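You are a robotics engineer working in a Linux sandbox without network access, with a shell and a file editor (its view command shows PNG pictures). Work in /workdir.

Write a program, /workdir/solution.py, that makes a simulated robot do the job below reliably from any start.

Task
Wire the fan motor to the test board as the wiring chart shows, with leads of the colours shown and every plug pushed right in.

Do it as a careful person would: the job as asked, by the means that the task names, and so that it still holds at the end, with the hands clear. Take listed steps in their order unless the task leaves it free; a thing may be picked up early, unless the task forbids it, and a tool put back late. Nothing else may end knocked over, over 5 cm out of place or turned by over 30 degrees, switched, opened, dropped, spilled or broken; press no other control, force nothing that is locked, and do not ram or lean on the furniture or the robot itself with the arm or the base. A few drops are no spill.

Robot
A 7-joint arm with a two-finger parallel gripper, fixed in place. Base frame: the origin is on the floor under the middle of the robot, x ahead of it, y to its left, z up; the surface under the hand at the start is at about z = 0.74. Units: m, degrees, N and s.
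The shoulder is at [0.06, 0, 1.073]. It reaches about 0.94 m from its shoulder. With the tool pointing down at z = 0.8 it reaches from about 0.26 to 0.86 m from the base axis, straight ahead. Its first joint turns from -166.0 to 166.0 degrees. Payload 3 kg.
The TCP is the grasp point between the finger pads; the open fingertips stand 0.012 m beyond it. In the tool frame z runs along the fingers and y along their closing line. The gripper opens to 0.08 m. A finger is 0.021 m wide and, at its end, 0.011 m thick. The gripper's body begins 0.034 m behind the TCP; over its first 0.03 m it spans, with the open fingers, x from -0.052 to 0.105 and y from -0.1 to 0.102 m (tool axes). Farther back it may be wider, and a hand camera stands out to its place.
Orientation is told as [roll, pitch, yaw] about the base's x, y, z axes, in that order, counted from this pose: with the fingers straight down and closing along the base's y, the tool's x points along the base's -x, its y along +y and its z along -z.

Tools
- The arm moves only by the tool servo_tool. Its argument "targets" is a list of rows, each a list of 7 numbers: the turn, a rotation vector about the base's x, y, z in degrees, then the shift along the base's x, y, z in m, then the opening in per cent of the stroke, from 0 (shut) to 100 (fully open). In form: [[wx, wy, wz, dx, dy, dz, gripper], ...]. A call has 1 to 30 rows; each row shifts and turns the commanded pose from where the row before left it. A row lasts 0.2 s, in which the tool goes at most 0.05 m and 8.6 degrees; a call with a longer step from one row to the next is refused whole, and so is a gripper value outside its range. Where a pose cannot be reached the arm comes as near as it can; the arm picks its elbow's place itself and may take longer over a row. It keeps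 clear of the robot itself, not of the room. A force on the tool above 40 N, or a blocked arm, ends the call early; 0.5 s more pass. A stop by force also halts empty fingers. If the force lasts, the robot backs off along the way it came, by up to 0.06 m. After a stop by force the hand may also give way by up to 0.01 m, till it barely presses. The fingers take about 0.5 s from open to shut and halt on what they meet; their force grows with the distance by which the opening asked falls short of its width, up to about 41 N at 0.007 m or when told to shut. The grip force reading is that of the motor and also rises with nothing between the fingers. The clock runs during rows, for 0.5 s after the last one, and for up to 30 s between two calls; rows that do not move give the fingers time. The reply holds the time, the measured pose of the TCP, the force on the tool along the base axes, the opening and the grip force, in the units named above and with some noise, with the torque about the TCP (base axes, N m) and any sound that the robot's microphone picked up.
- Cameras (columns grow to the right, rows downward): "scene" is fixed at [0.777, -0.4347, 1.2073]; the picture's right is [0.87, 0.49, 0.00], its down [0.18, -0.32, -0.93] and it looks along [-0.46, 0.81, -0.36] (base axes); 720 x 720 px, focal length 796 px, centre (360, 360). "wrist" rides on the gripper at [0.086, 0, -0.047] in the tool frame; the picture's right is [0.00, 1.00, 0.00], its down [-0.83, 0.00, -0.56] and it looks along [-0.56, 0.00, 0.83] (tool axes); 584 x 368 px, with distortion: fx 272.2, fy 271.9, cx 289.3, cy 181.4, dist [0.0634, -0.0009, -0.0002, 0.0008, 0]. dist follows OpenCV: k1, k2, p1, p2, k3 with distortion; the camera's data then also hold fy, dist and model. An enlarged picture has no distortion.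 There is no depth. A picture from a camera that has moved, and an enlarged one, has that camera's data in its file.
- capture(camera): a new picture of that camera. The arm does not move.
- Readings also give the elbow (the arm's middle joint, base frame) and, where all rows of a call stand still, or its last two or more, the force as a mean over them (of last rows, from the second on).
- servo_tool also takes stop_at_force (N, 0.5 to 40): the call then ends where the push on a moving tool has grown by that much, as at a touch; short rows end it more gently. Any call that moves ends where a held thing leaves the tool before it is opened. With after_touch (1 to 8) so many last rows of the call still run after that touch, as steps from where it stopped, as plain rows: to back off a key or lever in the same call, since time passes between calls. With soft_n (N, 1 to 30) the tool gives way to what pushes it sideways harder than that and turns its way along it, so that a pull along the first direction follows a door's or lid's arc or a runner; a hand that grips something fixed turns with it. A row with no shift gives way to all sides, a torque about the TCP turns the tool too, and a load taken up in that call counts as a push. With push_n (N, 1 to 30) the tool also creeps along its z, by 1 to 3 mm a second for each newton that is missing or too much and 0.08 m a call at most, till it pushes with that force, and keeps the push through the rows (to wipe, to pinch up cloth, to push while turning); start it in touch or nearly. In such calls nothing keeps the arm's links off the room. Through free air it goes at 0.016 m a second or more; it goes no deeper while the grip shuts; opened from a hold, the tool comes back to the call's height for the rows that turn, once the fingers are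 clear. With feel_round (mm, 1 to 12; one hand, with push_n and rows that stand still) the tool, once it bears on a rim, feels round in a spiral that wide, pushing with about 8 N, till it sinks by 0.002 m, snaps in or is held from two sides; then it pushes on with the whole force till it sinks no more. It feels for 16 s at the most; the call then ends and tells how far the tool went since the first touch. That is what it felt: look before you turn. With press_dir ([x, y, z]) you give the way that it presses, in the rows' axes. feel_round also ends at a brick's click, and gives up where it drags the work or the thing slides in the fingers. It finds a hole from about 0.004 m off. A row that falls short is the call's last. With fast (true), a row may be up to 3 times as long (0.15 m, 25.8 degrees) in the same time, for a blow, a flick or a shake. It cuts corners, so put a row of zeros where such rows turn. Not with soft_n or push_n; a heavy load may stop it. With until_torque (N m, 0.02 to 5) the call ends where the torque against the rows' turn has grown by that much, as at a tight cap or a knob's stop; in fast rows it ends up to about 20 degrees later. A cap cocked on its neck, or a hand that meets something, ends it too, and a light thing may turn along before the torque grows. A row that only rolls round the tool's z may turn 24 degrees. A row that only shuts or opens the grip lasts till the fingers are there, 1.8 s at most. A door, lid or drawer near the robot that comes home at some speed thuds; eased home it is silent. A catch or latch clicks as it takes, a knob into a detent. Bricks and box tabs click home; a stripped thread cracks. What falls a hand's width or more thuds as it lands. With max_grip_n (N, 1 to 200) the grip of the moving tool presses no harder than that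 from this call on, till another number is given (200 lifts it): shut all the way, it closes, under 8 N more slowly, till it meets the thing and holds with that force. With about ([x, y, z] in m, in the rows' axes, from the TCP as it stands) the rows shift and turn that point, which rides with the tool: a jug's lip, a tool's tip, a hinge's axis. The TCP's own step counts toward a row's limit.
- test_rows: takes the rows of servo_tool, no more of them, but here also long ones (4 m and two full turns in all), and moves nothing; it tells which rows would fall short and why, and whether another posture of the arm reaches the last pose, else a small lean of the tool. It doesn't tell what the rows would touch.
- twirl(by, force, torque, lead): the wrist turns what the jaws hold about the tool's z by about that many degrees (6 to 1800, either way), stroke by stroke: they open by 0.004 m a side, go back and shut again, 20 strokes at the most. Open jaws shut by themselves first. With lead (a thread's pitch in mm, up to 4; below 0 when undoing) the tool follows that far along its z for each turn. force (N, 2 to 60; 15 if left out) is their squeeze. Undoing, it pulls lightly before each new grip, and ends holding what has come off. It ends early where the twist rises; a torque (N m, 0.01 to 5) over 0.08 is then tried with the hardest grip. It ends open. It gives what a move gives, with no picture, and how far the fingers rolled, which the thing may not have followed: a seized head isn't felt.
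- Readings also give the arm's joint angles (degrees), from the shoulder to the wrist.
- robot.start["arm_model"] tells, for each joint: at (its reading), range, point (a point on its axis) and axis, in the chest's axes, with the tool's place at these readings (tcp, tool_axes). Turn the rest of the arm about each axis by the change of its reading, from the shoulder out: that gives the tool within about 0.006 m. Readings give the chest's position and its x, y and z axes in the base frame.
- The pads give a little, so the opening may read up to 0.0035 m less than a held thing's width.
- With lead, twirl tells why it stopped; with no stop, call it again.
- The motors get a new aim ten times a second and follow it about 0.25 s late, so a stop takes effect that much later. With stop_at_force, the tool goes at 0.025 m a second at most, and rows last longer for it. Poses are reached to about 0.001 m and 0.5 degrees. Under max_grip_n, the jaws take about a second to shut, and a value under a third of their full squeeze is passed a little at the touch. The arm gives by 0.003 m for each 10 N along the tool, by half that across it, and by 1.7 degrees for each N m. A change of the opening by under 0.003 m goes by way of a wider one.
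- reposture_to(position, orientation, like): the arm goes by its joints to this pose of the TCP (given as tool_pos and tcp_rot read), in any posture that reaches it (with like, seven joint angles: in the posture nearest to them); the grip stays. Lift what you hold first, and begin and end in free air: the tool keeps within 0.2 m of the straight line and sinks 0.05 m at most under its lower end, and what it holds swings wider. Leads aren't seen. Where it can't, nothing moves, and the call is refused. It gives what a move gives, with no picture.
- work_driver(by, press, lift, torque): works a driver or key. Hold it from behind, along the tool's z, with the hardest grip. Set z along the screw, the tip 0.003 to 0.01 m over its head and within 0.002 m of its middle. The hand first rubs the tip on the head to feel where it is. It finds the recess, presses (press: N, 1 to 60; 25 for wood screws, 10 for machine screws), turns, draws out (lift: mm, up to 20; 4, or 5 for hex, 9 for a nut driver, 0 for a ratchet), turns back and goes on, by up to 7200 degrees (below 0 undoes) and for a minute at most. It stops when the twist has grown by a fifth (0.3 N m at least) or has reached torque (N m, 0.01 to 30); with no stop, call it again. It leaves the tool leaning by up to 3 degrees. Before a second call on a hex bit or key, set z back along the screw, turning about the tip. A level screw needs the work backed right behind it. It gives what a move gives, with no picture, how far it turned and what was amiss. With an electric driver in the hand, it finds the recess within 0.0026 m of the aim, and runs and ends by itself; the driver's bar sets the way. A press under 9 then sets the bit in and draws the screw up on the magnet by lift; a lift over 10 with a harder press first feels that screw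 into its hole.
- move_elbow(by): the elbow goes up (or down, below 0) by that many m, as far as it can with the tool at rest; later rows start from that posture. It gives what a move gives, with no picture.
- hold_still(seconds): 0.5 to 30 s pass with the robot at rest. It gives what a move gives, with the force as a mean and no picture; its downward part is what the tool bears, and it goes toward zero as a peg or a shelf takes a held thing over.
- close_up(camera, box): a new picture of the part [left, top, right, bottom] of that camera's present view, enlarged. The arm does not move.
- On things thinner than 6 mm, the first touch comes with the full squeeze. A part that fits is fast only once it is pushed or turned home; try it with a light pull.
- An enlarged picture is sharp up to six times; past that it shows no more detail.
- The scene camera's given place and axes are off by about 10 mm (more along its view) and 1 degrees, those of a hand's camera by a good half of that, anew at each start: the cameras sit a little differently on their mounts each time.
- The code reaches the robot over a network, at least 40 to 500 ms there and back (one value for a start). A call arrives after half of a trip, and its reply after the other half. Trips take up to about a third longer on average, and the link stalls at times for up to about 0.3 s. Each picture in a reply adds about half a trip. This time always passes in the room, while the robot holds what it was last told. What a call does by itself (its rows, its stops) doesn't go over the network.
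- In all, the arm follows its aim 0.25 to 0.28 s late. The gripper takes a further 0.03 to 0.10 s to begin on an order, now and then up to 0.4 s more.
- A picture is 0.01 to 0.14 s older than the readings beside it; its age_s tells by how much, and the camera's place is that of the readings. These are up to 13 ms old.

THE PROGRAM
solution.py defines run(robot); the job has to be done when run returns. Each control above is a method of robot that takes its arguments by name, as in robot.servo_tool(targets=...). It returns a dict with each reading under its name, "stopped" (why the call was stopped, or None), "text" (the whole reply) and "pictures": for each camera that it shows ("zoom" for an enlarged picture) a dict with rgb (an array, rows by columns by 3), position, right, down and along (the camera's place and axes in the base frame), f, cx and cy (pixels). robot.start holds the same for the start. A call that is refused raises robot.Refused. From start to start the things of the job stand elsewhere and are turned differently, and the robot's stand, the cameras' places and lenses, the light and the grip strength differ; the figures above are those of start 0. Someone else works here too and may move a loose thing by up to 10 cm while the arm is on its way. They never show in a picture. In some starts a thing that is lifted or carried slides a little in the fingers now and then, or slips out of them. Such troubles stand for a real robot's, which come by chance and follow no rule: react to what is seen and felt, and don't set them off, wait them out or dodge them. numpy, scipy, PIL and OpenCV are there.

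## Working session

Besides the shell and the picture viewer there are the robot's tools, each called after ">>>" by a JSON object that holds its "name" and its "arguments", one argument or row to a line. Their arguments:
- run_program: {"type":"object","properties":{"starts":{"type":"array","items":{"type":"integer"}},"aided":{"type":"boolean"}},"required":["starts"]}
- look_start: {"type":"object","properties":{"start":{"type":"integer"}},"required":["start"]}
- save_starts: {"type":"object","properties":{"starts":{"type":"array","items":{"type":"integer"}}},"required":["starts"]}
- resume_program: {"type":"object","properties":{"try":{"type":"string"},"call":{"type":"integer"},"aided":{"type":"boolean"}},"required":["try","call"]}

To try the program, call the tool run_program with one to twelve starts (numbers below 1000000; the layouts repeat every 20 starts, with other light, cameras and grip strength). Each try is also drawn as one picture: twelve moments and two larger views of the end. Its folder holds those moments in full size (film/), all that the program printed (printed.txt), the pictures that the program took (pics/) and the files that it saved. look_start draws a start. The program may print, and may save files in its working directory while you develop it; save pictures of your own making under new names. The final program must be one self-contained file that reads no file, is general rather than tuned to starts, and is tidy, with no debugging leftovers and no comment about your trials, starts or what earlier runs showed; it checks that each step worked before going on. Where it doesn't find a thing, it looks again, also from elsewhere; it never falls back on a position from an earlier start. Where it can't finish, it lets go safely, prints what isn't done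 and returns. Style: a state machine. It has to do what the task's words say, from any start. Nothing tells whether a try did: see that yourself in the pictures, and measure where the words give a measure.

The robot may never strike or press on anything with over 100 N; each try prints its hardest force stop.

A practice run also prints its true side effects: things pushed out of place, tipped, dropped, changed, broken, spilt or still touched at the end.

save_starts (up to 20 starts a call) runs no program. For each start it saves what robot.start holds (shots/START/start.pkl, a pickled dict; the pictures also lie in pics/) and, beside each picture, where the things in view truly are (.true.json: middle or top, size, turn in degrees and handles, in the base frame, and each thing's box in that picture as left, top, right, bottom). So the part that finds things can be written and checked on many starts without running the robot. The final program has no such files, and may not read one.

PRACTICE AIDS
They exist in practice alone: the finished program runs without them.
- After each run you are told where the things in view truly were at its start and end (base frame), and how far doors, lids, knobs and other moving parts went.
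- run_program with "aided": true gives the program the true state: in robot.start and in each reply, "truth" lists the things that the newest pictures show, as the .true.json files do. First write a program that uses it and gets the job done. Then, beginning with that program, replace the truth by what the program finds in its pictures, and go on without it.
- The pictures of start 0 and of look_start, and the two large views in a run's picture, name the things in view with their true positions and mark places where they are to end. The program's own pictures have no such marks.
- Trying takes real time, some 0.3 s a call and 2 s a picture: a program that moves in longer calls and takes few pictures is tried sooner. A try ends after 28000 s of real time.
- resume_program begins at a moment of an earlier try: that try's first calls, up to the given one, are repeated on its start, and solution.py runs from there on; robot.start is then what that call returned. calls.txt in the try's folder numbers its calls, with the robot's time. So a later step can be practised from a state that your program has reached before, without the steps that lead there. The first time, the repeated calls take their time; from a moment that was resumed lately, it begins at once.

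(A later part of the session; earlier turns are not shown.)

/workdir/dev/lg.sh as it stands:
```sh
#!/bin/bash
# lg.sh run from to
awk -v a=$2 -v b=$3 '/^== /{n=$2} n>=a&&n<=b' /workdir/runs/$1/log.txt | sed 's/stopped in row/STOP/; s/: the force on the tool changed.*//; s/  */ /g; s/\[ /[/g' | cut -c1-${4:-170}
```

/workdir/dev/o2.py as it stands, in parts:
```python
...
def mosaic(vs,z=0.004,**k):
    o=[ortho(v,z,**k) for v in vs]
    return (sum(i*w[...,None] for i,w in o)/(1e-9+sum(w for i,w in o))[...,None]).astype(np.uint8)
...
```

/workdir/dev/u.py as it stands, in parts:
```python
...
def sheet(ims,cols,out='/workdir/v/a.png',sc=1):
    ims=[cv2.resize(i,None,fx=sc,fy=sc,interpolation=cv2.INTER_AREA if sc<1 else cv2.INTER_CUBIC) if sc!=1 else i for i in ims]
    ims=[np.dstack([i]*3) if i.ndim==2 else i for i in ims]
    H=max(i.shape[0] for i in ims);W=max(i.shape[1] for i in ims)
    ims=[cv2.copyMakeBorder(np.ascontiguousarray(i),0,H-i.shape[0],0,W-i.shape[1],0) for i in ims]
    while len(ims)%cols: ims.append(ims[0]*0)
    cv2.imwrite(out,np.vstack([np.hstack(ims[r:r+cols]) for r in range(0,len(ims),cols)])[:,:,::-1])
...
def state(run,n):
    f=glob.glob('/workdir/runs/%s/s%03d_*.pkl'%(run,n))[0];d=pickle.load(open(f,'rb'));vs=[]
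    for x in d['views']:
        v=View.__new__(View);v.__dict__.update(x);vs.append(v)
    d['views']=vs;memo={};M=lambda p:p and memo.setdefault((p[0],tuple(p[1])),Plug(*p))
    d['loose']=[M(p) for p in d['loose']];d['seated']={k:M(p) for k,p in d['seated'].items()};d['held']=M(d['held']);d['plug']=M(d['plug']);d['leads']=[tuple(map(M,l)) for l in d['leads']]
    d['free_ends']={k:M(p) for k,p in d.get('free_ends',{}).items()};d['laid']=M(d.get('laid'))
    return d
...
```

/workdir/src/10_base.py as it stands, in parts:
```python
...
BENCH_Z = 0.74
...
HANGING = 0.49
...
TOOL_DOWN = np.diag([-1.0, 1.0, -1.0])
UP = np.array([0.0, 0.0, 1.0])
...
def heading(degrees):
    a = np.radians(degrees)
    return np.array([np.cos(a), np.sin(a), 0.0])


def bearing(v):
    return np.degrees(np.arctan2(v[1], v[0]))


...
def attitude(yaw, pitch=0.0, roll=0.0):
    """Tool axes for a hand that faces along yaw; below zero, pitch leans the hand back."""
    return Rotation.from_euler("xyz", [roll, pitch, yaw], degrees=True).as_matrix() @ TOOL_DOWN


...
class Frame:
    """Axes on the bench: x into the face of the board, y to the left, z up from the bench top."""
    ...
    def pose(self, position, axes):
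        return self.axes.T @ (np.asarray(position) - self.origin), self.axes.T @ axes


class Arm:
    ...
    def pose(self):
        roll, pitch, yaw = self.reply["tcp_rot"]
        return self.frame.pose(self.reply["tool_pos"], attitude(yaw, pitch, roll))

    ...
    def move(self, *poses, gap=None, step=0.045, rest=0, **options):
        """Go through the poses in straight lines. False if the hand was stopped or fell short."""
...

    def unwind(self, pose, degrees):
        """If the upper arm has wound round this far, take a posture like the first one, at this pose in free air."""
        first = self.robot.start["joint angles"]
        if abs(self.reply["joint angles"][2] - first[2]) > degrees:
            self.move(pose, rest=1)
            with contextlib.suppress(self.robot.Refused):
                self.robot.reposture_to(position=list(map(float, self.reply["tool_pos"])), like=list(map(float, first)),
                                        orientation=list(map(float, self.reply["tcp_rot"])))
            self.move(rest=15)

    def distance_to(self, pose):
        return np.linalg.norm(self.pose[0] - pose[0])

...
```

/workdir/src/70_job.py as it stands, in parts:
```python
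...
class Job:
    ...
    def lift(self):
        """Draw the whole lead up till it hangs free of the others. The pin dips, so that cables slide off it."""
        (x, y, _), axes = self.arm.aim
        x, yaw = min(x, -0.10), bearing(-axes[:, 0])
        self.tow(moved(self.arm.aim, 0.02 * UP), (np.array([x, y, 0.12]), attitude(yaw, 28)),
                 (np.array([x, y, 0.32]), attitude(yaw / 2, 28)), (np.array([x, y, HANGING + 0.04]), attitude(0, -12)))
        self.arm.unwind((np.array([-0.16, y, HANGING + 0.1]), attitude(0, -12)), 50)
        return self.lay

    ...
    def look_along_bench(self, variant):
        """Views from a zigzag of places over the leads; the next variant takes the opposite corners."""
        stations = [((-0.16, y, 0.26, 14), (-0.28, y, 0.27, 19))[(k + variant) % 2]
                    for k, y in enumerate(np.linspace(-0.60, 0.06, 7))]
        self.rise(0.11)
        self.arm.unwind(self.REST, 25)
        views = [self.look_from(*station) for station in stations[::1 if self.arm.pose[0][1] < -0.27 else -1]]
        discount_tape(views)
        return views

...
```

```bash
cd /workdir; python3 dev/sm.py -b runs/015_*; for r in runs/015_*; do cat $r/printed.txt | tail -3; done
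```

```text
##### runs/015_start127 == 162 withdraw t=1283 real=1014 23
5  yellow [-61 -106 6] yaw 11 -> (9, 14) cost 0.00 gap 0.024 [0 -6 11] [-64.3 -106.6 14 ] entry [-1 0 14]  land 9 [-122. -492.    6.] -30  F d-0.4S d-0.5S  ends [ 6.6 12.4 15.9]  B14(-117,-495,6;-57)
24  red [-60 -28 6] yaw -5 -> (2, 3) cost 0.00 gap 0.024 [0 -6 -5] [-63.1 -28 14 ] entry [-1 0 14]  land 3 [-138.  -16.    6.] 10 d-3.3S d0.4S | UNWIND [ 27.  26.  31. 126. -30.  29.  35.] [ 55. -25. -15. 133.  -  ends [ 5.7  9.3 26.9]  B2(-141,-13,6;16)
72  red [-111 -177 6] yaw -50 -> (1, 5) cost 0.27 gap 0.024 [0 -6 -50] [-112.9 -174 14 ] entry [-1 1 14]  F d0.0S d-0.1S
81  black [-94 -274 6] yaw 10 -> (8, 11) cost 0.00 gap 0.024 [0 -6 10] [-97.6 -274.8 14 ] entry [-1 0 14]  land 11 [-140. -276.    6.] 22 d-4.5 d-0.3S | UNWIND [ 55.  28. -29. 122.  30.  31. -41.] [ 56. -25. -15. 133.  -  B8(-142,-267,6;37)
91  black [-143 -268 6] yaw 37 -> (8, 11) cost 0.06 gap 0.024 [0 -6 37] [-145.6 -269.7 14 ] entry [-1 -1 14]  F d-1.0S d-1.0S
100  yellow [-128 -410 6] yaw -3 -> (10, 13) cost 1.60 gap 0.017 [0 -6 -3] [-131.3 -410 17.2] entry [-10 1 11]  land 13 [ -86. -364.    6.] 20 d-4.4 d-0.7S | UNWIND [ 46.  32. -27. 114.  29.  36. -46.] [ 57. -25. -16. 133.  -  B10(-62,-361,6;11)
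119  red [-54 -468 6] yaw 0 -> (6, 12) cost 7.72 gap 0.027 [0 -16 24] [-65.3 -469.3 18.6] entry [-7 7 11] plug in 0.7 | not down round the lead.
123  red [-54 -468 6] yaw 0 -> (6, 12) cost 7.72 gap 0.027 [0 -16 24] [-65.3 -469.3 18.6] entry [-7 7 11] plug in 0.7 | NOPLUG.
129  red [-53 -468 6] yaw 1 -> (6, 12) cost 8.81 gap 0.027 [0 -16 25] [-64.1 -469.6 18.6] entry [-3 -1 11] plug in 2.3 | not down round the lead.
133  red [-53 -468 6] yaw 1 -> (6, 12) cost 8.81 gap 0.027 [0 -16 25] [-64.1 -469.6 18.6] entry [-3 -1 11] plug in 2.3 | NOPLUG.
137  red [-53 -468 6] yaw 0 -> (6, 12) cost 7.81 gap 0.023 [0 -6 -9] [-142.1 -458.9 13.4] entry [8 14 7] lay aside 3.7199999999999998
143  red [-114 -404 6] yaw 37 -> (6, 12) cost 0.58 gap 0.020 [0 -6 37] [-116.8 -405.9 14 ] entry [0 -7 14]  land 12 [-118. -296.    6.] 25  F d0.0S d-0.0S  B6(-110,-302,6;18)
153  red [-110 -303 6] yaw 18 -> (6, 12) cost 0.65 gap 0.024 [0 -6 18] [-113.6 -303.7 14 ] entry [10 3 14]  F d-1.5S d-1.5S
END 14 1r0.7(-0.4) 2r0.8(-1.4) 3r0.7(-1.1) 4r0.7(-0.9) 5r0.7(-0.5) 6r0.7(-0.5) 7r0.7(-0.2) 8b0.1(2.2) 9y0.7(0.6) 10y0.7(-0.3) 11b0.5(-1.5) 12r0.6(-0.6) 13y0.0(0.0) 14y0.6(-0.4)
##### runs/015_start128 == 143 withdraw t=1382 real=1026 17
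 | UNWIND [ 40.  43. -31.  80.  15.  73. -37.] [ -0.   4.  42. 104.  -  SHORT
5  red [-77 -167 6] yaw 9 -> (4, 7) cost 0.00 gap 0.024 [0 -6 9] [-80.2 -168 14 ] entry [-1 0 14]  land 4 [-138. -202.    6.] -15 d-5.7 d-0.6S | UNWIND [ 28.  46.  30.  92. -32.  45.  27.] [  2.   3.  39. 105.  -  ends [ 5.6 99.  99. ]  B7(-144,-201,6;-23)
15  red [-144 -202 6] yaw -23 -> (4, 7) cost 0.01 gap 0.024 [0 -6 -23] [-147.2 -200.3 14 ] entry [-1 1 14] d-3.8 d-0.3S | UNWIND [ 18.  46.  31.  93. -32.  44.  18.] [ -1.   4.  42. 104.  -  SHORT
24  red [-96 -22 6] yaw -16 -> (2, 3) cost 0.00 gap 0.024 [0 -6 -16] [-99.6 -20.6 14 ] entry [-1 0 14]  SHORT  land 3 [-136.  -16.    6.] 10 d-3.8 d0.1S | UNWIND [ 30.  48.  32.  89. -34.  47.  30.] [ -0.   3.  42. 106.  -  SHORT  ends [ 5.8 99.  99. ]  B2(-143,-16,6;13)
34  red [-144 -17 6] yaw 14 -> (2, 3) cost 0.38 gap 0.027 [0 -11 22] [-147.8 -18 14.8] entry [-3 -1 14]  SHORT  F d-1.2S d-1.2S | UNWIND [ 35.  47.  29.  91. -36.  41.  36.] [  2.   4.  40. 106.  -  SHORT
43  red [-47 -331 6] yaw 2 -> (1, 5) cost 0.17 gap 0.024 [0 -11 2] [-51.5 -331 14.8] entry [-3 0 14]  land 5 [-142.  -14.    6.] 22 d-6.2 d-0.9S | UNWIND [ 24.  44.  30.  96. -33.  38.  24.] [  1.   3.  40. 105.  -  SHORT  ends [ 6.4 99.  99. ]  B1(-148,-21,6;44)
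53  red [-149 -21 6] yaw 45 -> (1, 5) cost 0.83 gap 0.024 [0 -6 45] [-154.7 -26.9 14 ] entry [-1 -1 14] plug in 0.7 d-5.7S d-1.8S | UNWIND [ 38.  49.  30.  87. -33.  46.  35.] [  3.   3.  38. 106.  -
62  yellow [-150 -399 6] yaw 11 -> (10, 13) cost 0.00 gap 0.024 [0 -6 11] [-153.7 -399.5 14 ] entry [-1 0 14]  land 13 [-138. -350.    6.] 22  F d-0.4S d-0.4S  ends [ 7.2 99.  99. ]  B10(-145,-335,6;64)
72  yellow [-145 -336 6] yaw 64 -> (10, 13) cost 0.52 gap 0.027 [0 -6 56] [-146.9 -338.9 14 ] entry [-1 -1 14]  F d-1.8S d-2.0S
81  black [-91 -289 6] yaw -2 -> (8, 11) cost 0.00 gap 0.024 [0 -6 -2] [-94.8 -289.3 14 ] entry [-1 0 14]  land 11 [-136. -274.    6.] 22  F d-0.5S d-0.6S  B8(-141,-267,6;36)
91  black [-142 -268 6] yaw 36 -> (8, 11) cost 0.05 gap 0.024 [0 -6 36] [-144.6 -269.8 14 ] entry [-1 -1 14] d-4.0S d-0.9S  SHORT  SHORT
100  red [-142 -505 6] yaw -10 -> (6, 12) cost 0.00 gap 0.024 [0 -6 -10] [-145.2 -503.9 14 ] entry [-1 0 14]  land 6 [-166. -276.    6.] -15  F d-7.0  F d-0.6S  B12(-180,-260,6;-25)
110  red [-181 -261 6] yaw -25 -> (6, 12) cost 0.01 gap 0.024 [0 -6 -25] [-183.6 -259.4 14 ] entry [-1 1 14]  F d-0.1S d-0.1S
119  yellow [-87 -89 6] yaw -13 -> (9, 14) cost 1.78 gap 0.017 [0 -6 -13] [-89.8 -87.9 14 ] entry [-8 11 14]  SHORT | did not close on what they should.  SHORT  SHORT
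124  yellow [-81 -76 6] yaw -7 -> (9, 14) cost 2.07 gap 0.017 [0 -6 -7] [-84.6 -75.2 17.2] entry [-9 7 11]  land 14 [ -86. -368.    6.] 25  F d-5.4 d-0.5S  B9(-71,-361,6;-2)
134  yellow [-71 -361 6] yaw -3 -> (9, 14) cost 0.19 gap 0.024 [0 -6 -3] [-74.4 -360.9 14 ] entry [-1 0 14]  F d-0.3S d-0.4S
END 14 1r0.0(0.0) 2r0.8(-0.2) 3r0.8(-0.4) 4r0.8(-0.8) 5r0.7(-0.8) 6r0.7(-0.8) 7r0.8(-0.4) 8b0.4(-1.9) 9y0.8(-0.4) 10y0.7(0.2) 11b0.3(0.1) 12r0.8(-0.0) 13y0.8(0.1) 14y0.0(0.0)
##### runs/015_start129 == 152 withdraw t=1374 real=1148 17
5  yellow [-54 -51 6] yaw 17 -> (10, 13) cost 0.00 gap 0.024 [0 -6 17] [-57.5 -52.1 14 ] entry [-1 0 14]  land 10 [ -96. -440.    6.] -18 d-4.2 d-0.4S  SHORT  SHORT  ends [ 7.6 38.8 99. ]  B13(-90,-431,6;-25)
15  yellow [-90 -431 6] yaw -25 -> (10, 13) cost 0.01 gap 0.024 [0 -6 -25] [-93.2 -429.9 14 ] entry [-1 1 14]  F d-0.7S d-0.8S
24  red [-146 -103 6] yaw 5 -> (2, 3) cost 0.00 gap 0.024 [0 -6 5] [-149.5 -103.5 14 ] entry [-1 0 14]  land 2 [-146. -104.    6.] -11  F d-0.2S d-0.3S | UNWIND [ 29.  25.  28. 126. -26.  29.  31.] [ 60. -24. -24. 131. -1  ends [ 6. 99. 99.]  B3(-151,-110,6;-20)
43  red [-67 -140 6] yaw 17 -> (4, 7) cost 0.00 gap 0.024 [0 -6 17] [-70.4 -141.3 14 ] entry [-1 0 14]  land 4 [-144. -196.    6.] -14  F d-10.3  F d-7.1S | UNWIND [ 77.  22. -25. 131.  12.  24.   1.] [ 69. -27. -32. 131. -1  ends [ 5. 99. 99.]  B7(-151,-179,6;-13)
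53  red [-151 -180 6] yaw -14 -> (4, 7) cost 0.00 gap 0.024 [0 -6 -14] [-154.4 -178.8 14 ] entry [-1 0 14] d-5.0 d-0.4S | UNWIND [ 67.  23. -26. 129.  26.  26. -24.] [ 66. -26. -30. 131. -1
62  red [-100 -530 6] yaw 33 -> (1, 5) cost 0.04 gap 0.024 [0 -6 33] [-102.5 -532.1 14 ] entry [-1 -1 14]  land 1 [-110. -154.    6.] -25  F d-0.6S d-0.7S  ends [ 6.9 99.  99. ]  B5(-115,-157,6;-55)
81  yellow [-175 -423 6] yaw -22 -> (9, 14) cost 0.42 gap 0.020 [0 -6 -22] [-177.7 -421.5 14 ] entry [-1 1 14] | the lead caught on something.
88  black [-101 -250 6] yaw 19 -> (8, 11) cost 0.00 gap 0.024 [0 -6 19] [-104.5 -250.7 14 ] entry [-1 0 14]  land 11 [-100. -254.    6.] 25  F d-0.4S d-0.5S | UNWIND [ 55.  33. -35. 115.  34.  38. -46.] [ 71. -28. -34. 132. -1  SHORT  SHORT  SHORT  B8(-98,-244,6;41)
98  black [-98 -245 6] yaw 42 -> (8, 11) cost 1.69 gap 0.024 [0 -6 42] [-100.7 -246.9 14 ] entry [-1 -1 14] plug in 1.6 d-3.7 d-0.4S | UNWIND [ 63.  24. -26. 128.  24.  26. -27.] [ 66. -26. -30. 131. -1 | UNWIND [ 36.  25. -40. 110.   2.  63. -50.] [ 61. -25. -25. 131. -1
107  red [-73 -370 6] yaw -8 -> (6, 12) cost 0.61 gap 0.024 [0 -6 -8] [-76.5 -369.5 14 ] entry [4 -1 14]  land 12 [ -96. -292.    6.] 25 d-6.2 d-1.0S | UNWIND [ 44.  33. -28. 113.  30.  36. -49.] [ 60. -25. -25. 131. -1  SHORT  B6(-75,-319,7;18)
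117  red [-75 -319 8] yaw 18 -> (6, 12) cost 1.53 gap 0.027 [0 2 10] [-77.1 -320.1 16.6] entry [0 0 13]  F d-8.0  F d-1.2S
126  yellow [-126 -349 6] yaw 8 -> (9, 14) cost 1.04 gap 0.024 [0 -6 8] [-129.9 -349.3 17.2] entry [2 0 11] | the lead caught on something. | UNWIND [ 56.  14. -26. 143.  22.  20. -34.] [ 60. -25. -24. 131. -1
133  yellow [-112 -303 8] yaw 3 -> (9, 14) cost 0.19 gap 0.024 [0 5 3] [-113.7 -302.9 16.6] entry [1 0 14]  land 9 [-114. -448.    6.] -25 d-4.8 d-0.3S | UNWIND [ 61.  25. -28. 126.  25.  28. -31.] [ 66. -26. -29. 131. -1  B14(-99,-430,7;-23)
143  yellow [-99 -430 8] yaw -23 -> (9, 14) cost 1.06 gap 0.024 [0 1 -23] [-101.6 -429.2 15 ] entry [-6 -14 14]  F d-0.6S d-0.7S
END 14 1r0.8(0.0) 2r0.7(-0.7) 3r0.8(-0.6) 4r0.7(-0.7) 5r0.7(-0.6) 6r0.7(-0.7) 7r0.8(-0.6) 8b0.3(-2.1) 9y0.7(-0.8) 10y0.7(-0.7) 11b0.3(-3.6) 12r0.7(-1.3) 13y0.5(-1.5) 14y0.5(-1.4)
##### runs/015_start130 == 138 withdraw t=1281 real=962 15
15  red [-152 -17 6] yaw 31 -> (2, 3) cost 0.29 gap 0.024 [0 -6 31] [-155.4 -18.2 14 ] entry [0 -3 14]  F d0.1S d0.1S
24  yellow [-128 -414 6] yaw 3 -> (10, 13) cost 0.00 gap 0.024 [0 -6 3] [-131.1 -414 14 ] entry [-1 0 14]  land 13 [-134. -346.    6.] 23  F d-0.5S d-0.6S  ends [ 6.6 99.  99. ]  B10(-140,-345,6;59)
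53  black [-141 -258 6] yaw 64 -> (8, 11) cost 0.52 gap 0.027 [0 -6 56] [-142.3 -261 14 ] entry [-1 -1 14]  F d0.6S d0.5S
81  red [-66 -546 6] yaw 3 -> (4, 7) cost 0.00 gap 0.024 [0 -6 3] [-69 -546.2 14 ] entry [-1 0 14]  land 4 [-138. -196.    6.] -14  F d0.2S d0.1S  ends [ 6.7 99.  99. ]  B7(-142,-204,6;-49)
100  red [-57 15 6] yaw -15 -> (1, 5) cost 0.20 gap 0.027 [0 -6 -7] [-60 15.9 14 ] entry [-1 0 14]  land 5 [-144.  -16.    6.] 22  F d-1.2S d-1.2S  B1(-157,-11,6;46)
110  red [-157 -11 6] yaw 47 -> (1, 5) cost 1.75 gap 0.024 [0 -6 47] [-159.6 -13.9 14 ] entry [-1 -1 14] plug in 1.6  F d-0.6S d-0.7S
119  yellow [-80 -80 6] yaw -10 -> (9, 14) cost 1.38 gap 0.017 [0 -6 -10] [-83.7 -79.4 14 ] entry [-1 -12 14]  land 14 [-178. -464.    6.] 10  F d0.0S d0.0S  B9(-186,-463,6;38)
END 14 1r0.8(-0.9) 2r0.7(-1.4) 3r0.8(-1.5) 4r0.7(-1.5) 5r0.7(-1.4) 6r0.7(-1.3) 7r0.8(-1.0) 8b0.2(-2.3) 9y0.7(-0.5) 10y0.7(-0.9) 11b0.3(-2.4) 12r0.7(-1.1) 13y0.7(-1.3) 14y0.5(-0.9)
##### runs/015_start131 == 138 withdraw t=1322 real=955 15
5  red [-117 -46 6] yaw -10 -> (2, 3) cost 0.00 gap 0.024 [0 -6 -10] [-120.4 -45.8 14 ] entry [-1 0 14]  land 3 [-138.  -16.    6.] 10 d-5.2 d-0.3S | UNWIND [ 25.  31.  39. 122. -39.  34.  46.] [ 22. -26.  20. 134.     ends [ 6.4  9.3 62.1]  B2(-147,-12,6;18)
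24  red [-147 -360 6] yaw 0 -> (1, 5) cost 0.00 gap 0.024 [0 -6 -0] [-150.3 -360 14 ] entry [-1 0 14]  land 5 [-142.  -14.    6.] 22 d-4.9 d-0.2S | UNWIND [ 27.  25.  28. 127. -29.  26.  33.] [ 20. -27.  22. 134.  1  ends [5.1 8.7 9.8]  B1(-149,-26,6;26)
62  black [-85 -249 6] yaw 8 -> (8, 11) cost 0.00 gap 0.024 [0 -6 8] [-88.6 -249.4 14 ] entry [-1 0 14]  land 11 [-134. -272.    6.] 23  F d-0.7S d-0.7S  B8(-145,-258,6;64)
81  red [-105 -504 6] yaw -11 -> (6, 12) cost 0.00 gap 0.024 [0 -6 -11] [-108.4 -503.2 14 ] entry [-1 0 14]  land 12 [-106. -304.    6.] 24  F d-0.4S d-0.5S  ends [ 6.5 99.  99. ]  B6(-114,-317,6;8)
129  yellow [-172 -488 6] yaw 3 -> (9, 14) cost 0.00 gap 0.024 [0 -6 3] [-175.7 -488.2 14 ] entry [-1 0 14]  F d-0.8S d-0.9S
END 14 1r0.8(0.2) 2r0.7(-0.4) 3r0.8(-0.3) 4r0.7(-0.2) 5r0.8(-0.6) 6r0.7(-0.5) 7r0.8(-0.6) 8b0.4(-1.3) 9y0.7(-0.7) 10y0.7(-0.5) 11b0.5(-0.6) 12r0.7(-0.7) 13y0.8(-0.6) 14y0.5(-0.4)
##### runs/015_start132 == 138 withdraw t=1101 real=935 15
5  red [-191 -508 6] yaw -19 -> (4, 7) cost 0.00 gap 0.024 [0 -6 -19] [-194.4 -507.4 14 ] entry [-1 0 14]  land 4 [-158. -230.    6.] -20 d-5.5S d-0.7S | UNWIND [ 19.  26.  34. 127. -32.  29.  33.] [ 38. -23.   1. 132.     ends [ 6.7  8.4 10.6]  B7(-169,-244,6;-39)
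24  yellow [-94 -82 6] yaw -9 -> (9, 14) cost 0.00 gap 0.024 [0 -6 -9] [-96.8 -81.6 14 ] entry [-1 0 14] | heard thud  land 9 [-118. -484.    6.] -29 d-4.8 d-1.0S  ends [ 6.   8.7 27.2]  B14(-98,-470,6;-28)
43  red [-68 -371 6] yaw 6 -> (2, 3) cost 0.00 gap 0.024 [0 -6 6] [-71.3 -371.5 14 ] entry [-1 0 14]  land 3 [-184.  -14.    6.] 10  F d-7.1  F d-6.0S  ends [6.1 8.5 9.6]  B2(-195,-23,6;30)
53  red [-195 -24 6] yaw 31 -> (2, 3) cost 0.03 gap 0.024 [0 -6 31] [-197.9 -25.3 14 ] entry [-1 -1 14]  F d-0.1S d-0.1S
119  red [-128 -41 6] yaw 73 -> (1, 5) cost 2.78 gap 0.020 [0 -6 73] [-129 -44.5 17.2] entry [-3 22 11]  land 1 [-154. -124.    6.] -20  F d-0.3S d-0.2S  B5(-158,-113,6;-9)
END 14 1r0.7(-0.2) 2r0.8(-1.2) 3r0.8(-0.9) 4r0.8(-0.8) 5r0.8(-0.9) 6r0.7(-0.8) 7r0.8(-0.6) 8b-0.1(0.4) 9y0.7(-0.3) 10y0.7(-0.9) 11b0.3(-2.6) 12r0.7(-0.6) 13y0.5(-1.1) 14y0.5(-0.5)
```

```bash
cd /workdir; dev/lg.sh 015_start128 4 4 330; head -3 runs/015_start128/joints.txt; grep -n '^4 ' runs/015_start128/joints.txt; dev/lg.sh 015_start128 24 28 300; dev/lg.sh 015_start132 24 29
```

```text
== 4 survey t=49 real=30
!! UNWIND [40. 43. -31. 80. 15. 73. -37.] [-0. 4. 42. 104. -3. 73. -3.]
!! # SHORT
 : [-1.6, 21.0, 43.4, 114.5, -16.0, 70.5, 5.5] elbow: [0.232, 0.0536, 1.3474] joints allow a turn about the tool's z of: [120.0, -240.0] chest position: [0.0002, 0.0, 1.0729] chest axes: [[1.0, 0.0, 0.0], [0.0, 1.0, 0.0], [0.0, 0.0, 1.0]]
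 t70 p [-210.4 -273.1 204.1] aim-p [0. 0. 0.] [0. 19.1 -0. ] F [-0.4 -0.2 -0.1] op 0.0799 0.0 
 b0.86(-89,-249,6;-1) b0.82(-91,-289,6;-2) r0.90(-141,-504,6;-9) r0.89(-141,-544,6;-14) r0.89(-85,16,6;-15) r0.89(-96,-21,6;-15) r0.87(-45,-370,6;1) r0.86(-76,-167,6;8) r0.85(-47,-330,6;1) r0.85(-70,-207,6;8) y0.90(-151,-438,6;7) y0.90(-150,-398,6;11) y0.88(-95,-127,6;-12) y0.83(-86,-88,6;-13)
1 [109. 364. 300.] [ 89. -37.  -6. 162.  -8.  44.  15.]
1 [450. 442. 258.] [ 72.  10. -24. 119.   5.  47.   0.]
1 [519. 371. 257.] [ 68.  11. -30. 119.   8.  47. -12.]
17:4 [-158. -262.  403.] [ 67.   3. -28. 104.   2.  73.  -6.]
18:4 [-158. -262.  403.] [ -0.   4.  42. 104.  -3.  73.  -3.]
19:4 [-84.  56. 195.] [ 41.  51.  40.  70. -24.  81.  34.]
20:4 [-214.  -55.  201.] [ 16.  26.  48. 112. -14.  70.  26.]
21:4 [ -86. -163.  194.] [ 18.  41.  40.  87. -24.  76.  18.]
22:4 [-210. -273.  204.] [ -2.  21.  43. 114. -16.  70.   6.]
23:4 [ -90. -380.  191.] [  6.  42.  34.  83. -25.  77.  -0.]
24:4 [-215. -488.  194.] [-10.  29.  34. 102. -24.  73. -12.]
25:4 [ -88. -599.  188.] [  6.  64.  26.  41. -29.  92. -22.]
== 24 choose t=260 real=174
 red [-96. -22. 6.] yaw -16 -> (2, 3) cost 0.00 gap 0.024 [0. -6. -16.] [-99.6 -20.6 14. ] entry [-1. 0. 14.] plug in 0.0
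== 25 approach t=260 real=175
 t266 p [-106.5 -24.1 103.6] aim-p [5.5 3.9 1.4] [0.1 -6.2 -15.7] F [0.2 0.3 -0.1] op 0.0797 0.1 
== 26 reach t=266 real=177
 t268 p [-105.2 -24.8 76.3] aim-p [4.2 4.6 1.7] [0. -6. -15.7] F [0.4 0.2 -0.4] op 0.0 31.6 
 t271 p [-99.6 -17.3 30.9] aim-p [2.8 1.6 -1.2] [0. -6. -15.7] F [-0.2 -0.1 -1.3] op 0.0 31.0 
 t272 p [-99.6 -21.5 28.4] aim-p [2.8 2.5 -1.6] [0. -6. -15.7] F [0.1 -0.6 -0.4] op 0.0 31.6 
 t273 p [-99.5 -21.9 28.4] aim-p [2.7 3. -1.6] [0. -6. -15.7] F [-0.1 0. 0.3] op 0.0241 0.1 
 t274 p [-100.4 -21.6 28.5] aim-p [3.6 3.5 -1.7] [0. -6. -15.7] F [0.4 0.2 0. ] op 0.0241 0.1 
 t275 p [-99.9 -20.5 28.6] aim-p [3.7 3.2 -1.8] [0. -6. -15.7] F [0.1 -0.2 -0.4] op 0.0241 0.1 
 t278 p [-101.3 -20.7 13.5] aim-p [5.4 3.2 -1.3] [0. -6. -15.7] F [0.4 -0.9 -0.4] op 0.0241 0.2 
== 27 take t=278 real=181
 t280 p [-101.3 -20.8 13.5] aim-p [5.4 3.4 -1.3] [0. -6. -15.7] F [-0.1 0.2 0. ] op 0.0111 16.0 
 t281 p [-101.3 -20.7 13.5] aim-p [5.3 3.3 -1.3] [0. -6. -15.7] F [-0.2 0.1 0.3] op 0.0111 40.4 
== 28 lift t=281 real=183
 t283 p [-100.4 -20.4 33.3] aim-p [4.4 2.9 -1.1] [0. -6. -15.7] F [-0.1 0.8 -0.3] op 0.0111 40.7 
!! # SHORT
 -16.4, 82.9, 40.0] elbow: [0.2873, 0.2023, 1.1957] joints allow a turn about the tool's z of: [90.0, -260.0] chest position: [0.0002, 0.0, 1.0729] chest axes: [[1.0, 0.0, 0.0], [0.0, 1.0, 0.0], [0.0, 0.0, 1.0]]
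 t287 p [-106.4 -20.5 120.5] aim-p [0. 0. 0.] [-0.2 28. -15.9] F [0.8 -0.8 -0.9] op 0.0111 41.4 
 t296 p [-97.9 -17.6 320.2] aim-p [-2.1 0.2 -0.2] [0.2 27.7 -7.8] F [-0.4 -0.6 -0.1] op 0.0111 40.8 
 t305 p [-97.1 -17.6 528.2] aim-p [-2.9 0.1 1.8] [-0. -11.8 0.1] F [0.1 0.9 -0.4] op 0.0111 41.2 
== 24 choose t=212 real=164
 yellow [-94. -82. 6.] yaw -9 -> (9, 14) cost 0.00 gap 0.024 [0. -6. -9.] [-96.8 -81.6 14. ] entry [-1. 0. 14.] plug in 0.0
== 25 approach t=212 real=165
 t218 p [-98. -82. 104.4] aim-p [-0.3 0.6 0.6] [-0.3 -5.9 -8.7] F [0.4 0.7 -0.3] op 0.08 0.1 
== 26 reach t=218 real=168
 t219 p [-98.5 -82.1 77.5] aim-p [0.2 0.7 0.5] [-0.4 -6. -8.7] F [0.3 0. -0.6] op 0.0002 28.9 
 t222 p [-96.7 -80.7 28.1] aim-p [-1.3 -0. 0.5] [-0.4 -6. -8.7] F [0.6 -0.2 0. ] op 0.0002 28.9 
 t223 p [-96.8 -80.8 28.2] aim-p [-1.2 0.1 0.4] [-0.4 -6. -8.7] F [0.3 0.1 0. ] op 0.024 0.1 
 t225 p [-96.8 -81.1 14.9] aim-p [-1.3 -0.5 -0.4] [-0.4 -6. -8.7] F [0.4 -0.1 -0.6] op 0.024 0.1 
== 27 take t=225 real=170
 t226 p [-96.9 -81.2 13.7] aim-p [-1.1 -0.3 0.8] [-0.4 -5.9 -8.7] F [-0.1 -0. -0.2] op 0.0113 14.4 
 t228 p [-96.9 -81.2 13.7] aim-p [-1.1 -0.3 0.8] [-0.4 -5.9 -8.7] F [0.4 0.2 -0.2] op 0.0106 35.1 
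== 28 lift t=228 real=172
 t229 p [-98.4 -80.7 35. ] aim-p [0.3 -0.9 -0.5] [-0.4 -6. -8.7] F [-0.4 0.4 0.8] op 0.0106 34.5 
 t233 p [-98.6 -82.1 120.6] aim-p [-1.4 0.5 -0.6] [0.1 28. -8.2] F [0.8 -0.1 -0.8] op 0.0106 34.8 
 t242 p [-99.7 -82.3 318.9] aim-p [-0.3 0.7 1.1] [0.1 27.9 -4.3] F [-0.8 0.3 -0.5] op 0.0106 34.6 
 t251 p [-100.3 -81.7 529.9] aim-p [0.3 0.2 0.1] [-0.5 -12.2 0.2] F [-0.1 0.4 0.8] op 0.0106 34.9 
== 29 lay t=251 real=203
!! heard thud
 t255 p [-189.1 -359.8 549.7] aim-p [-0.9 0.3 0.3] [-0.3 9.9 0.1] F [-0.4 0.6 -0.1] op 0.0106 34.4 thud 
 t258 p [-188.7 -458.9 549.6] aim-p [-1.3 -0.7 0.4] [-0.3 9.8 0.1] F [0.6 0.8 -0.3] op 0.0106 35.0 
 t261 p [-81. -480. 540.2] aim-p [-1.1 -0.5 -0.2] [-0.5 -6.1 0.2] F [0.1 0.3 -0.3] op 0.0106 34.5 
 t267 p [-80.1 -326.5 148.2] aim-p [-2.2 -1. -0.2] [-0.1 -6.2 0.2] F [-0.7 -0.4 -0.5] op 0.0106 35.1 
 t270 p [-45.5 -296. 81.5] aim-p [-2. 0. -0.8] [-0.1 -6.1 0.2] F [0.1 -0.4 -0.5] op 0.0106 34.9 
!! # land 9 [-118. -484. 6.] -29
```

View /workdir/runs/015_start128/film.png

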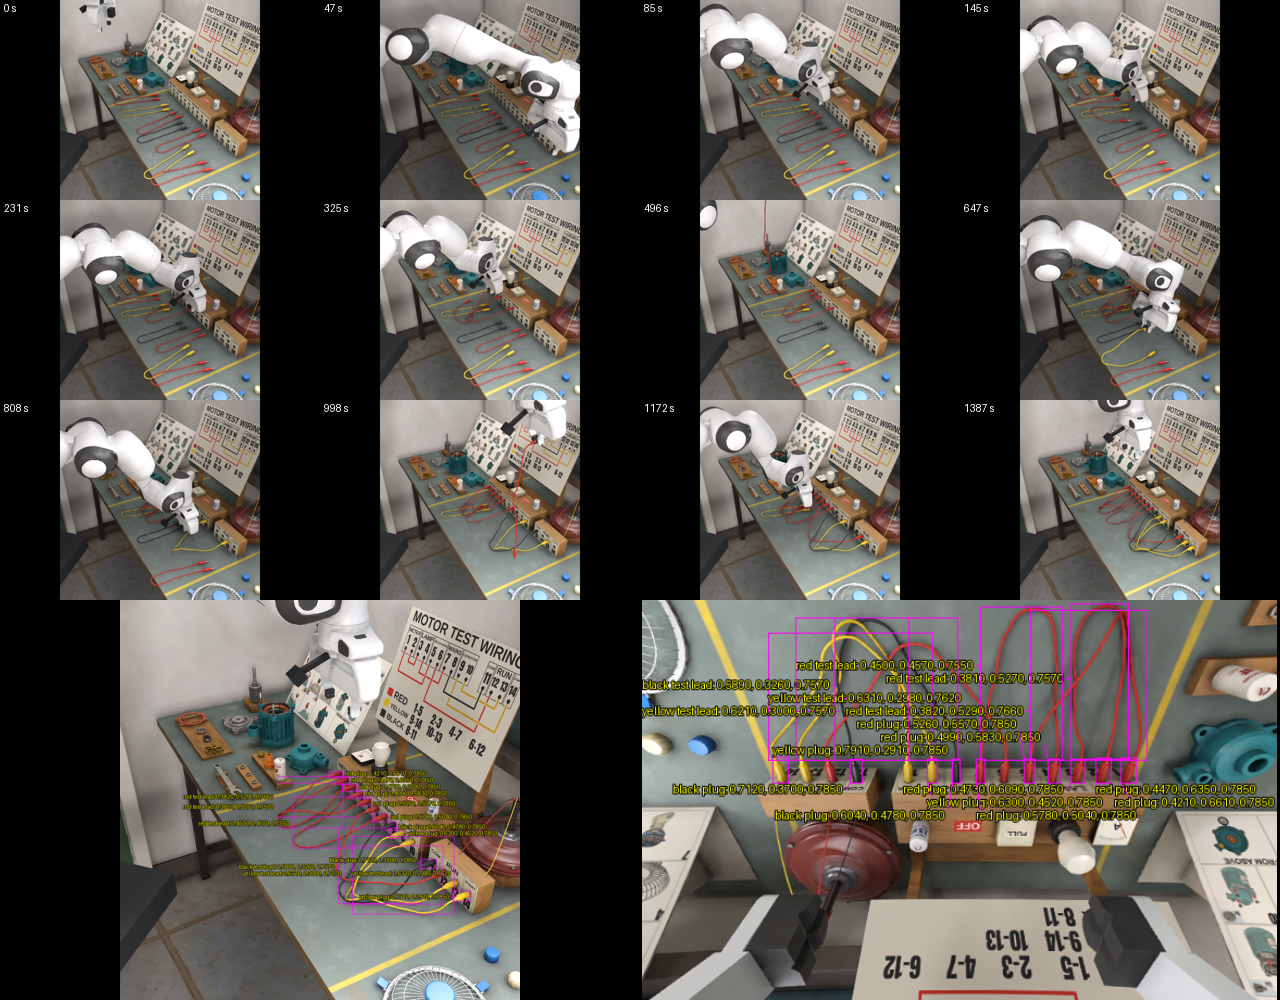

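```bash
cd /workdir; dev/r <<'E'
from u import *
for n in range(20):
    s=pickle.load(open('/workdir/shots/%d/start.pkl'%n,'rb'))
    print(n,s['tool_pos'],s['tcp_rot'],s['joint angles'])
for r in sorted(glob.glob('/workdir/runs/015*')):
    d=state(r.split('/')[-1],4);fr=Frame(d['origin']);fr.axes=d['axes'];s=pickle.load(open('/workdir/shots/%d/start.pkl'%(int(r[-3:])%20),'rb'))
    print(r,d['origin'],fr.pose(s['tool_pos'],np.eye(3))[0])
E
grep -A9 ' insert' runs/015_start130/log.txt | sed 's/stopped in row/STOP/; s/: the force on the tool changed.*//; s/  */ /g; s/\[ /[/g' | cut -c1-150 | head -60
```

```text
0 [0.3117, 0.3719, 1.1608] [0.0, 0.0, 0.0] [54.0, -20.0, 1.7, 126.5, 0.6, 73.4, 55.4]
1 [0.3853, 0.3618, 1.0557] [0.0, 0.0, 0.0] [48.0, -9.4, 0.1, 131.7, 0.0, 57.7, 48.1]
2 [0.3985, 0.2769, 1.0699] [0.0, 0.0, 0.0] [37.2, -18.9, 2.0, 139.1, 0.8, 59.8, 38.7]
3 [0.346, 0.4391, 1.125] [0.0, 0.0, 0.0] [56.7, -6.1, 0.2, 117.6, 0.0, 68.5, 56.9]
4 [0.3382, 0.3478, 1.1063] [0.0, 0.1, 0.0] [53.1, -19.2, -1.7, 133.8, -0.5, 65.4, 51.8]
5 [0.3927, 0.399, 1.0626] [0.0, 0.0, 0.0] [49.5, -4.2, 0.7, 124.8, 0.1, 59.4, 50.1]
6 [0.3515, 0.3742, 1.0961] [0.0, 0.0, 0.0] [52.0, -13.6, 0.1, 129.9, 0.0, 63.7, 52.1]
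7 [0.3375, 0.4167, 1.1227] [0.0, 0.0, 0.0] [55.3, -10.1, 0.9, 122.3, 0.2, 67.8, 56.2]
8 [0.3947, 0.1031, 1.1478] [0.0, 0.0, 0.0] [13.4, -38.2, 3.1, 142.9, 1.9, 75.3, 15.3]
9 [0.3057, 0.3389, 1.1465] [0.0, 0.0, 0.0] [60.0, -25.4, -5.1, 133.3, -2.3, 72.0, 56.1]
10 [0.3699, 0.2716, 1.0793] [0.0, 0.0, 0.0] [48.4, -24.2, -6.6, 142.2, -3.1, 61.9, 43.8]
11 [0.0364, 0.3804, 1.0678] [0.0, 0.0, 0.0] [67.5, -32.1, 24.2, 147.9, 14.2, 62.6, 81.7]
12 [0.3768, 0.3426, 1.0634] [0.0, 0.0, 0.0] [47.1, -13.3, 0.2, 134.6, 0.0, 58.7, 47.2]
13 [0.4588, 0.0066, 1.1521] [0.0, 0.0, 0.0] [0.8, -28.9, 0.1, 135.5, 0.1, 73.5, 0.9]
14 [0.3883, 0.3718, 1.1203] [0.0, 0.0, 0.0] [47.6, -10.8, 0.9, 123.4, 0.2, 67.4, 48.4]
15 [0.4268, 0.0218, 1.1366] [0.0, 0.0, 0.0] [1.8, -34.6, 1.4, 142.0, 0.8, 72.6, 2.6]
16 [0.0242, 0.4342, 1.0687] [0.0, 0.0, 0.0] [59.0, -23.0, 33.4, 139.1, 14.2, 61.2, 83.3]
17 [0.4834, 0.0233, 1.0585] [0.0, 0.0, 0.0] [2.8, -20.6, 0.3, 142.4, 0.1, 58.2, 3.0]
18 [0.4605, 0.2967, 1.1241] [0.0, 0.0, 0.0] [36.2, -10.5, 0.3, 122.5, 0.1, 67.9, 36.5]
19 [-0.0094, 0.4228, 1.0976] [0.0, 0.0, 0.0] [60.1, -27.1, 35.2, 137.1, 16.7, 66.6, 85.5]
/workdir/runs/015_start127 [0.323  0.5616 0.74  ] [-0.0921 -0.1127  0.3827]
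/workdir/runs/015_start128 [0.4287 0.6676 0.7399] [-0.4229 -0.3755  0.4079]
/workdir/runs/015_start129 [0.3579 0.5266 0.7398] [-0.1696 -0.0959  0.4067]
/workdir/runs/015_start130 [0.2506 0.7047 0.7399] [-0.2215 -0.3908  0.3394]
/workdir/runs/015_start131 [0.2874 0.5968 0.7392] [-0.3304  0.0247  0.3286]
/workdir/runs/015_start132 [0.322  0.5633 0.7398] [-0.1172 -0.1949  0.3236]
== 11 insert t=134 real=91
 t136 p [-47. -75.2 54.3] aim-p [-0.9 1.2 -0.5] [0.1 -5.8 -0. ] F [0.7 0.6 0.3] op 0.011 41.8 
 t138 p [-41.2 -74.5 54.9] aim-p [-1.6 0.5 -1.1] [0.1 -5.8 -0. ] F [0.2 0.4 0.1] op 0.011 42.3 
 t139 p [-38.2 -74.6 53.6] aim-p [-1.3 1.1 -0.9] [0.1 -5.8 -0. ] F [0.6 -0.4 -0.6] op 0.011 41.3 
 t141 p [-21.1 -75. 54.2] aim-p [-0. 2. -1.4] [-0.1 -5.7 -0.3] F [0.3 -2.4 -0.3] op 0.011 42.2 STOP 6
!! depth -0.005214800431185088 
== 12 push_home t=141 real=97
 t142 p [-21.4 -75.2 54.3] aim-p [0.3 0.1 -0.1] [-0. -5.6 -0. ] F [2. 1.8 -3.4] op 0.011 42.8 
 t144 p [-16.1 -75.1 54.5] aim-p [0. 0.1 -0.3] [-0.2 -5.2 -0.2] F [-0.7 -0.7 0.7] op 0.011 41.8 snap STOP 9
!! depth -0.0002713894352802304 snap
--
== 20 insert t=206 real=145
 t208 p [-49.8 -37.1 54. ] aim-p [1.2 0.1 -0.7] [-0. -5.7 -0.2] F [0.2 -0.4 0.3] op 0.0106 41.9 
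 t210 p [-45.2 -37.6 54.3] aim-p [1.7 0.6 -1. ] [0. -5.8 -0.2] F [-0.7 -0.3 0.1] op 0.0106 42.1 
 t211 p [-38.4 -36.8 52.8] aim-p [1.5 0.5 -0.5] [-0. -5.7 -0.2] F [0.4 -0.1 0.9] op 0.0106 41.9 
 t212 p [-32.2 -36.8 53.5] aim-p [0. 0.4 -1.1] [-0. -5.7 -0.2] F [-1.3 -1.1 -0.4] op 0.0106 41.7 STOP 3
!! # F
!! depth 0.0001361546457758915 snap
== 21 push_home t=216 real=156
 t218 p [-16.3 -38.2 53.9] aim-p [0. 0. 0.] [-0.2 -5.1 -0.1] F [-0.9 -0.6 -0.1] op 0.0106 41.9 
 t219 p [-16.3 -38.2 53.9] aim-p [0. 0. 0.] [-0.2 -5.1 -0.1] F [-1.6 -0.6 0.4] op 0.0106 42.0 STOP 5
--
== 30 insert t=307 real=219
 t309 p [-48.5 -485.9 53.5] aim-p [0.5 -0.1 -0.5] [-0.1 -6.2 0.1] F [0.4 -0.1 0.1] op 0.0106 41.9 
 t310 p [-42.9 -485.8 52.6] aim-p [-0.1 -0.1 0.4] [-0. -6.1 0.2] F [0.5 -0.1 0.3] op 0.0106 42.0 
 t311 p [-37.6 -485.4 53.9] aim-p [-0.6 -0.7 -0.5] [-0.1 -6.1 0.2] F [0.6 0.2 -0.4] op 0.0106 41.7 
 t313 p [-32. -486.1 53.1] aim-p [0. -0. 0.1] [-0.1 -6. -0.1] F [-0.3 -2.3 -0.3] op 0.0106 42.1 STOP 4
!! # F
!! depth -0.0005344982776203967 snap
== 31 push_home t=319 real=230
 t320 p [-16.5 -487.2 53.4] aim-p [0. 0. 0.] [0.1 -5.4 0.3] F [-0.4 -0.3 -0.4] op 0.0106 41.8 
 t322 p [-16.5 -487.2 53.5] aim-p [0. 0. -0.1] [0.2 -5.1 0.3] F [-0.4 -0. 1. ] op 0.0106 42.5 STOP 5
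--
== 39 insert t=379 real=272
 t381 p [-47.2 -334.2 52.4] aim-p [-2. 1.2 0.7] [-0. -5.7 0.4] F [-0.4 0.4 0.1] op 0.0107 37.6 
 t382 p [-42.7 -334.4 52.3] aim-p [-1.4 1.4 0.8] [0. -5.6 0.4] F [1. 0. 0.7] op 0.0107 37.5 
 t383 p [-39.4 -333. 53.8] aim-p [-1.2 1.4 0.1] [-0.1 -5.7 0.4] F [-0.6 -0.2 -1.2] op 0.0107 37.5 
 t385 p [-21.2 -334.2 53.3] aim-p [-0. 2.7 0.1] [-0.1 -5.6 -0. ] F [2.8 -0.1 -0.9] op 0.0107 37.0 STOP 6
!! depth -0.004104710155583902 
== 40 push_home t=385 real=278
 t386 p [-21.4 -334.4 53.3] aim-p [0.1 0.1 0. ] [-0.1 -5.6 0.3] F [1.1 2.8 0.8] op 0.0107 37.2 
 t389 p [-16.9 -334.3 53.4] aim-p [0. 0.1 -0.1] [-0.1 -5.4 0.2] F [-3.3 2.2 0.9] op 0.0107 36.8 snap STOP 7
!! depth 0.00018019258213806526 snap
--
== 49 insert t=476 real=349
 t478 p [-48.5 -413.6 53.6] aim-p [-0.8 1.7 0.4] [-0.2 -5.8 0.1] F [-0.6 -0. -0.6] op 0.0109 42.2 
 t479 p [-43.5 -414. 53.8] aim-p [-0.7 2.1 0.2] [-0.2 -5.8 0.1] F [-0.4 -0.4 -0.2] op 0.0109 42.5 
 t480 p [-39.1 -411.6 54.9] aim-p [-0.8 1.8 -0.7] [-0.2 -5.8 0.2] F [0.1 0.8 -0.7] op 0.0109 43.0 
 t482 p [-21.8 -413.4 54.1] aim-p [0. 3.3 -0.6] [-0.2 -5.6 -0. ] F [2.8 -0.1 -0.6] op 0.0109 42.7 STOP 5
!! depth -0.004612297575158119 
== 50 push_home t=482 real=355
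 t483 p [-22.7 -413.4 54.3] aim-p [0.8 0. -0.2] [-0.2 -5.5 0.2] F [3.3 1.6 -1.6] op 0.0109 42.4 
 t485 p [-17.8 -413.4 54.3] aim-p [-0. 0. -0.2] [-0.2 -5.5 0.2] F [-3.5 2.4 0.9] op 0.0109 42.0 snap STOP 7
!! depth -0.0006681136695261157 snap
--
== 58 insert t=542 real=394
 t544 p [-47.2 -261.7 54.5] aim-p [-0.1 2.7 -0.3] [-0.2 -5.5 0.2] F [0.1 -0.6 0.2] op 0.0108 38.2 
 t545 p [-42.2 -260.9 54.6] aim-p [-0.2 1.9 -0.4] [-0.2 -5.5 0.2] F [-0.3 -0.4 0.7] op 0.0108 38.4 
 t546 p [-37.9 -259.7 54.8] aim-p [0.4 2.6 -1. ] [-0.2 -5.5 0.2] F [0.6 0.3 -0.6] op 0.0108 37.9 
 t548 p [-30. -259.8 54.4] aim-p [-0.1 2.9 -0.8] [-0.2 -5.5 0.2] F [-0.1 0.2 -0.3] op 0.0108 38.4 STOP 4
```

```bash
cd /workdir; python3 - <<'E'
p='src/10_base.py';s=open(p).read()
a=s.index('    def unwind(self');b=s.index('    def distance_to(')
s=s[:a]+'''    def unwind(self, height, degrees):
        """If the upper arm has wound round this far, draw the hand in at this height and set the elbow upright."""
        if abs(self.reply["joint angles"][2]) > degrees:
            way = float(bearing(self.reply["tool_pos"]))
            near, _ = self.frame.pose(0.43 * heading(way) + (BENCH_Z + height) * UP, TOOL_DOWN)
            self.move((near, attitude(0, -12)), rest=1)
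            position, turn = [list(map(float, self.reply[name])) for name in ("tool_pos", "tcp_rot")]
            with contextlib.suppress(self.robot.Refused):
                self.robot.reposture_to(position=position, orientation=turn, like=[way, -30, 0, 130, 0, 80, way - turn[2]])
            self.move(rest=15)

'''+s[b:]
s=s.replace('''            with contextlib.suppress(self.robot.Refused):
                self.robot.reposture_to(position=position, orientation=turn, like=[way, -30, 0, 130, 0, 80, way - turn[2]])
''','''            upright = [way, -30.0, 0.0, 130.0, 0.0, 80.0, way - turn[2]]
            with contextlib.suppress(self.robot.Refused):
                self.robot.reposture_to(position=position, orientation=turn, like=upright)
''')
open(p,'w').write(s)
p='src/70_job.py';s=open(p).read()
s=s.replace("self.arm.unwind((np.array([-0.16, y, HANGING + 0.1]), attitude(0, -12)), 50)","self.arm.unwind(HANGING + 0.1, 50)")
s=s.replace("self.arm.unwind(self.REST, 25)","self.arm.unwind(0.38, 35)")
open(p,'w').write(s)
E
cat dev/o2.py; ls runs/015_start132/*.pkl | head -12; dev/r <<'E'
from u import *
from o2 import mosaic
a=state('015_start132',23);b=state('015_start132',29);c=state('015_start132',33)
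sheet([mosaic(a['views']),mosaic(c['views'])],1)
E
```

```text
from u import *
def ortho(v,z,x0=0.03,x1=-0.36,y0=0.22,y1=-0.76,s=0.00125):
    H=v.homography(np.array([x0,y0,z]),np.array([0,-s,0]),np.array([-s,0,0]))
    n=(int((y0-y1)/s),int((x0-x1)/s))
    im=cv2.warpPerspective(v.rgb,H,n,flags=cv2.INTER_LINEAR|cv2.WARP_INVERSE_MAP)
    ok=np.ones(v.rgb.shape[:2],np.uint8);ok[275:]=0
    m=cv2.warpPerspective(ok,H,n,flags=cv2.INTER_NEAREST|cv2.WARP_INVERSE_MAP)
    Y=y0-s*np.arange(n[0])[None];X=x0-s*np.arange(n[1])[:,None]
    w=m/(1e-3+(Y-v.position[1])**2+0*X)**4
    return im,w
def mosaic(vs,z=0.004,**k):
    o=[ortho(v,z,**k) for v in vs]
    return (sum(i*w[...,None] for i,w in o)/(1e-9+sum(w for i,w in o))[...,None]).astype(np.uint8)
if __name__=='__main__':
  ims=[]
  for r in ['008_start%d'%i for i in range(12,20)]:
    im=mosaic(data('../runs/'+r)['views'][:7])
    cv2.putText(im,r,(3,14),0,.5,(255,0,255),1);ims.append(im)
  sheet(ims,2)
runs/015_start132/s002_read_chart.pkl
runs/015_start132/s003_find_neighbours.pkl
runs/015_start132/s004_survey.pkl
runs/015_start132/s006_approach.pkl
runs/015_start132/s010_lay.pkl
runs/015_start132/s014_survey.pkl
runs/015_start132/s016_approach.pkl
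runs/015_start132/s023_survey.pkl
runs/015_start132/s025_approach.pkl
runs/015_start132/s029_lay.pkl
runs/015_start132/s033_survey.pkl
runs/015_start132/s035_approach.pkl
```

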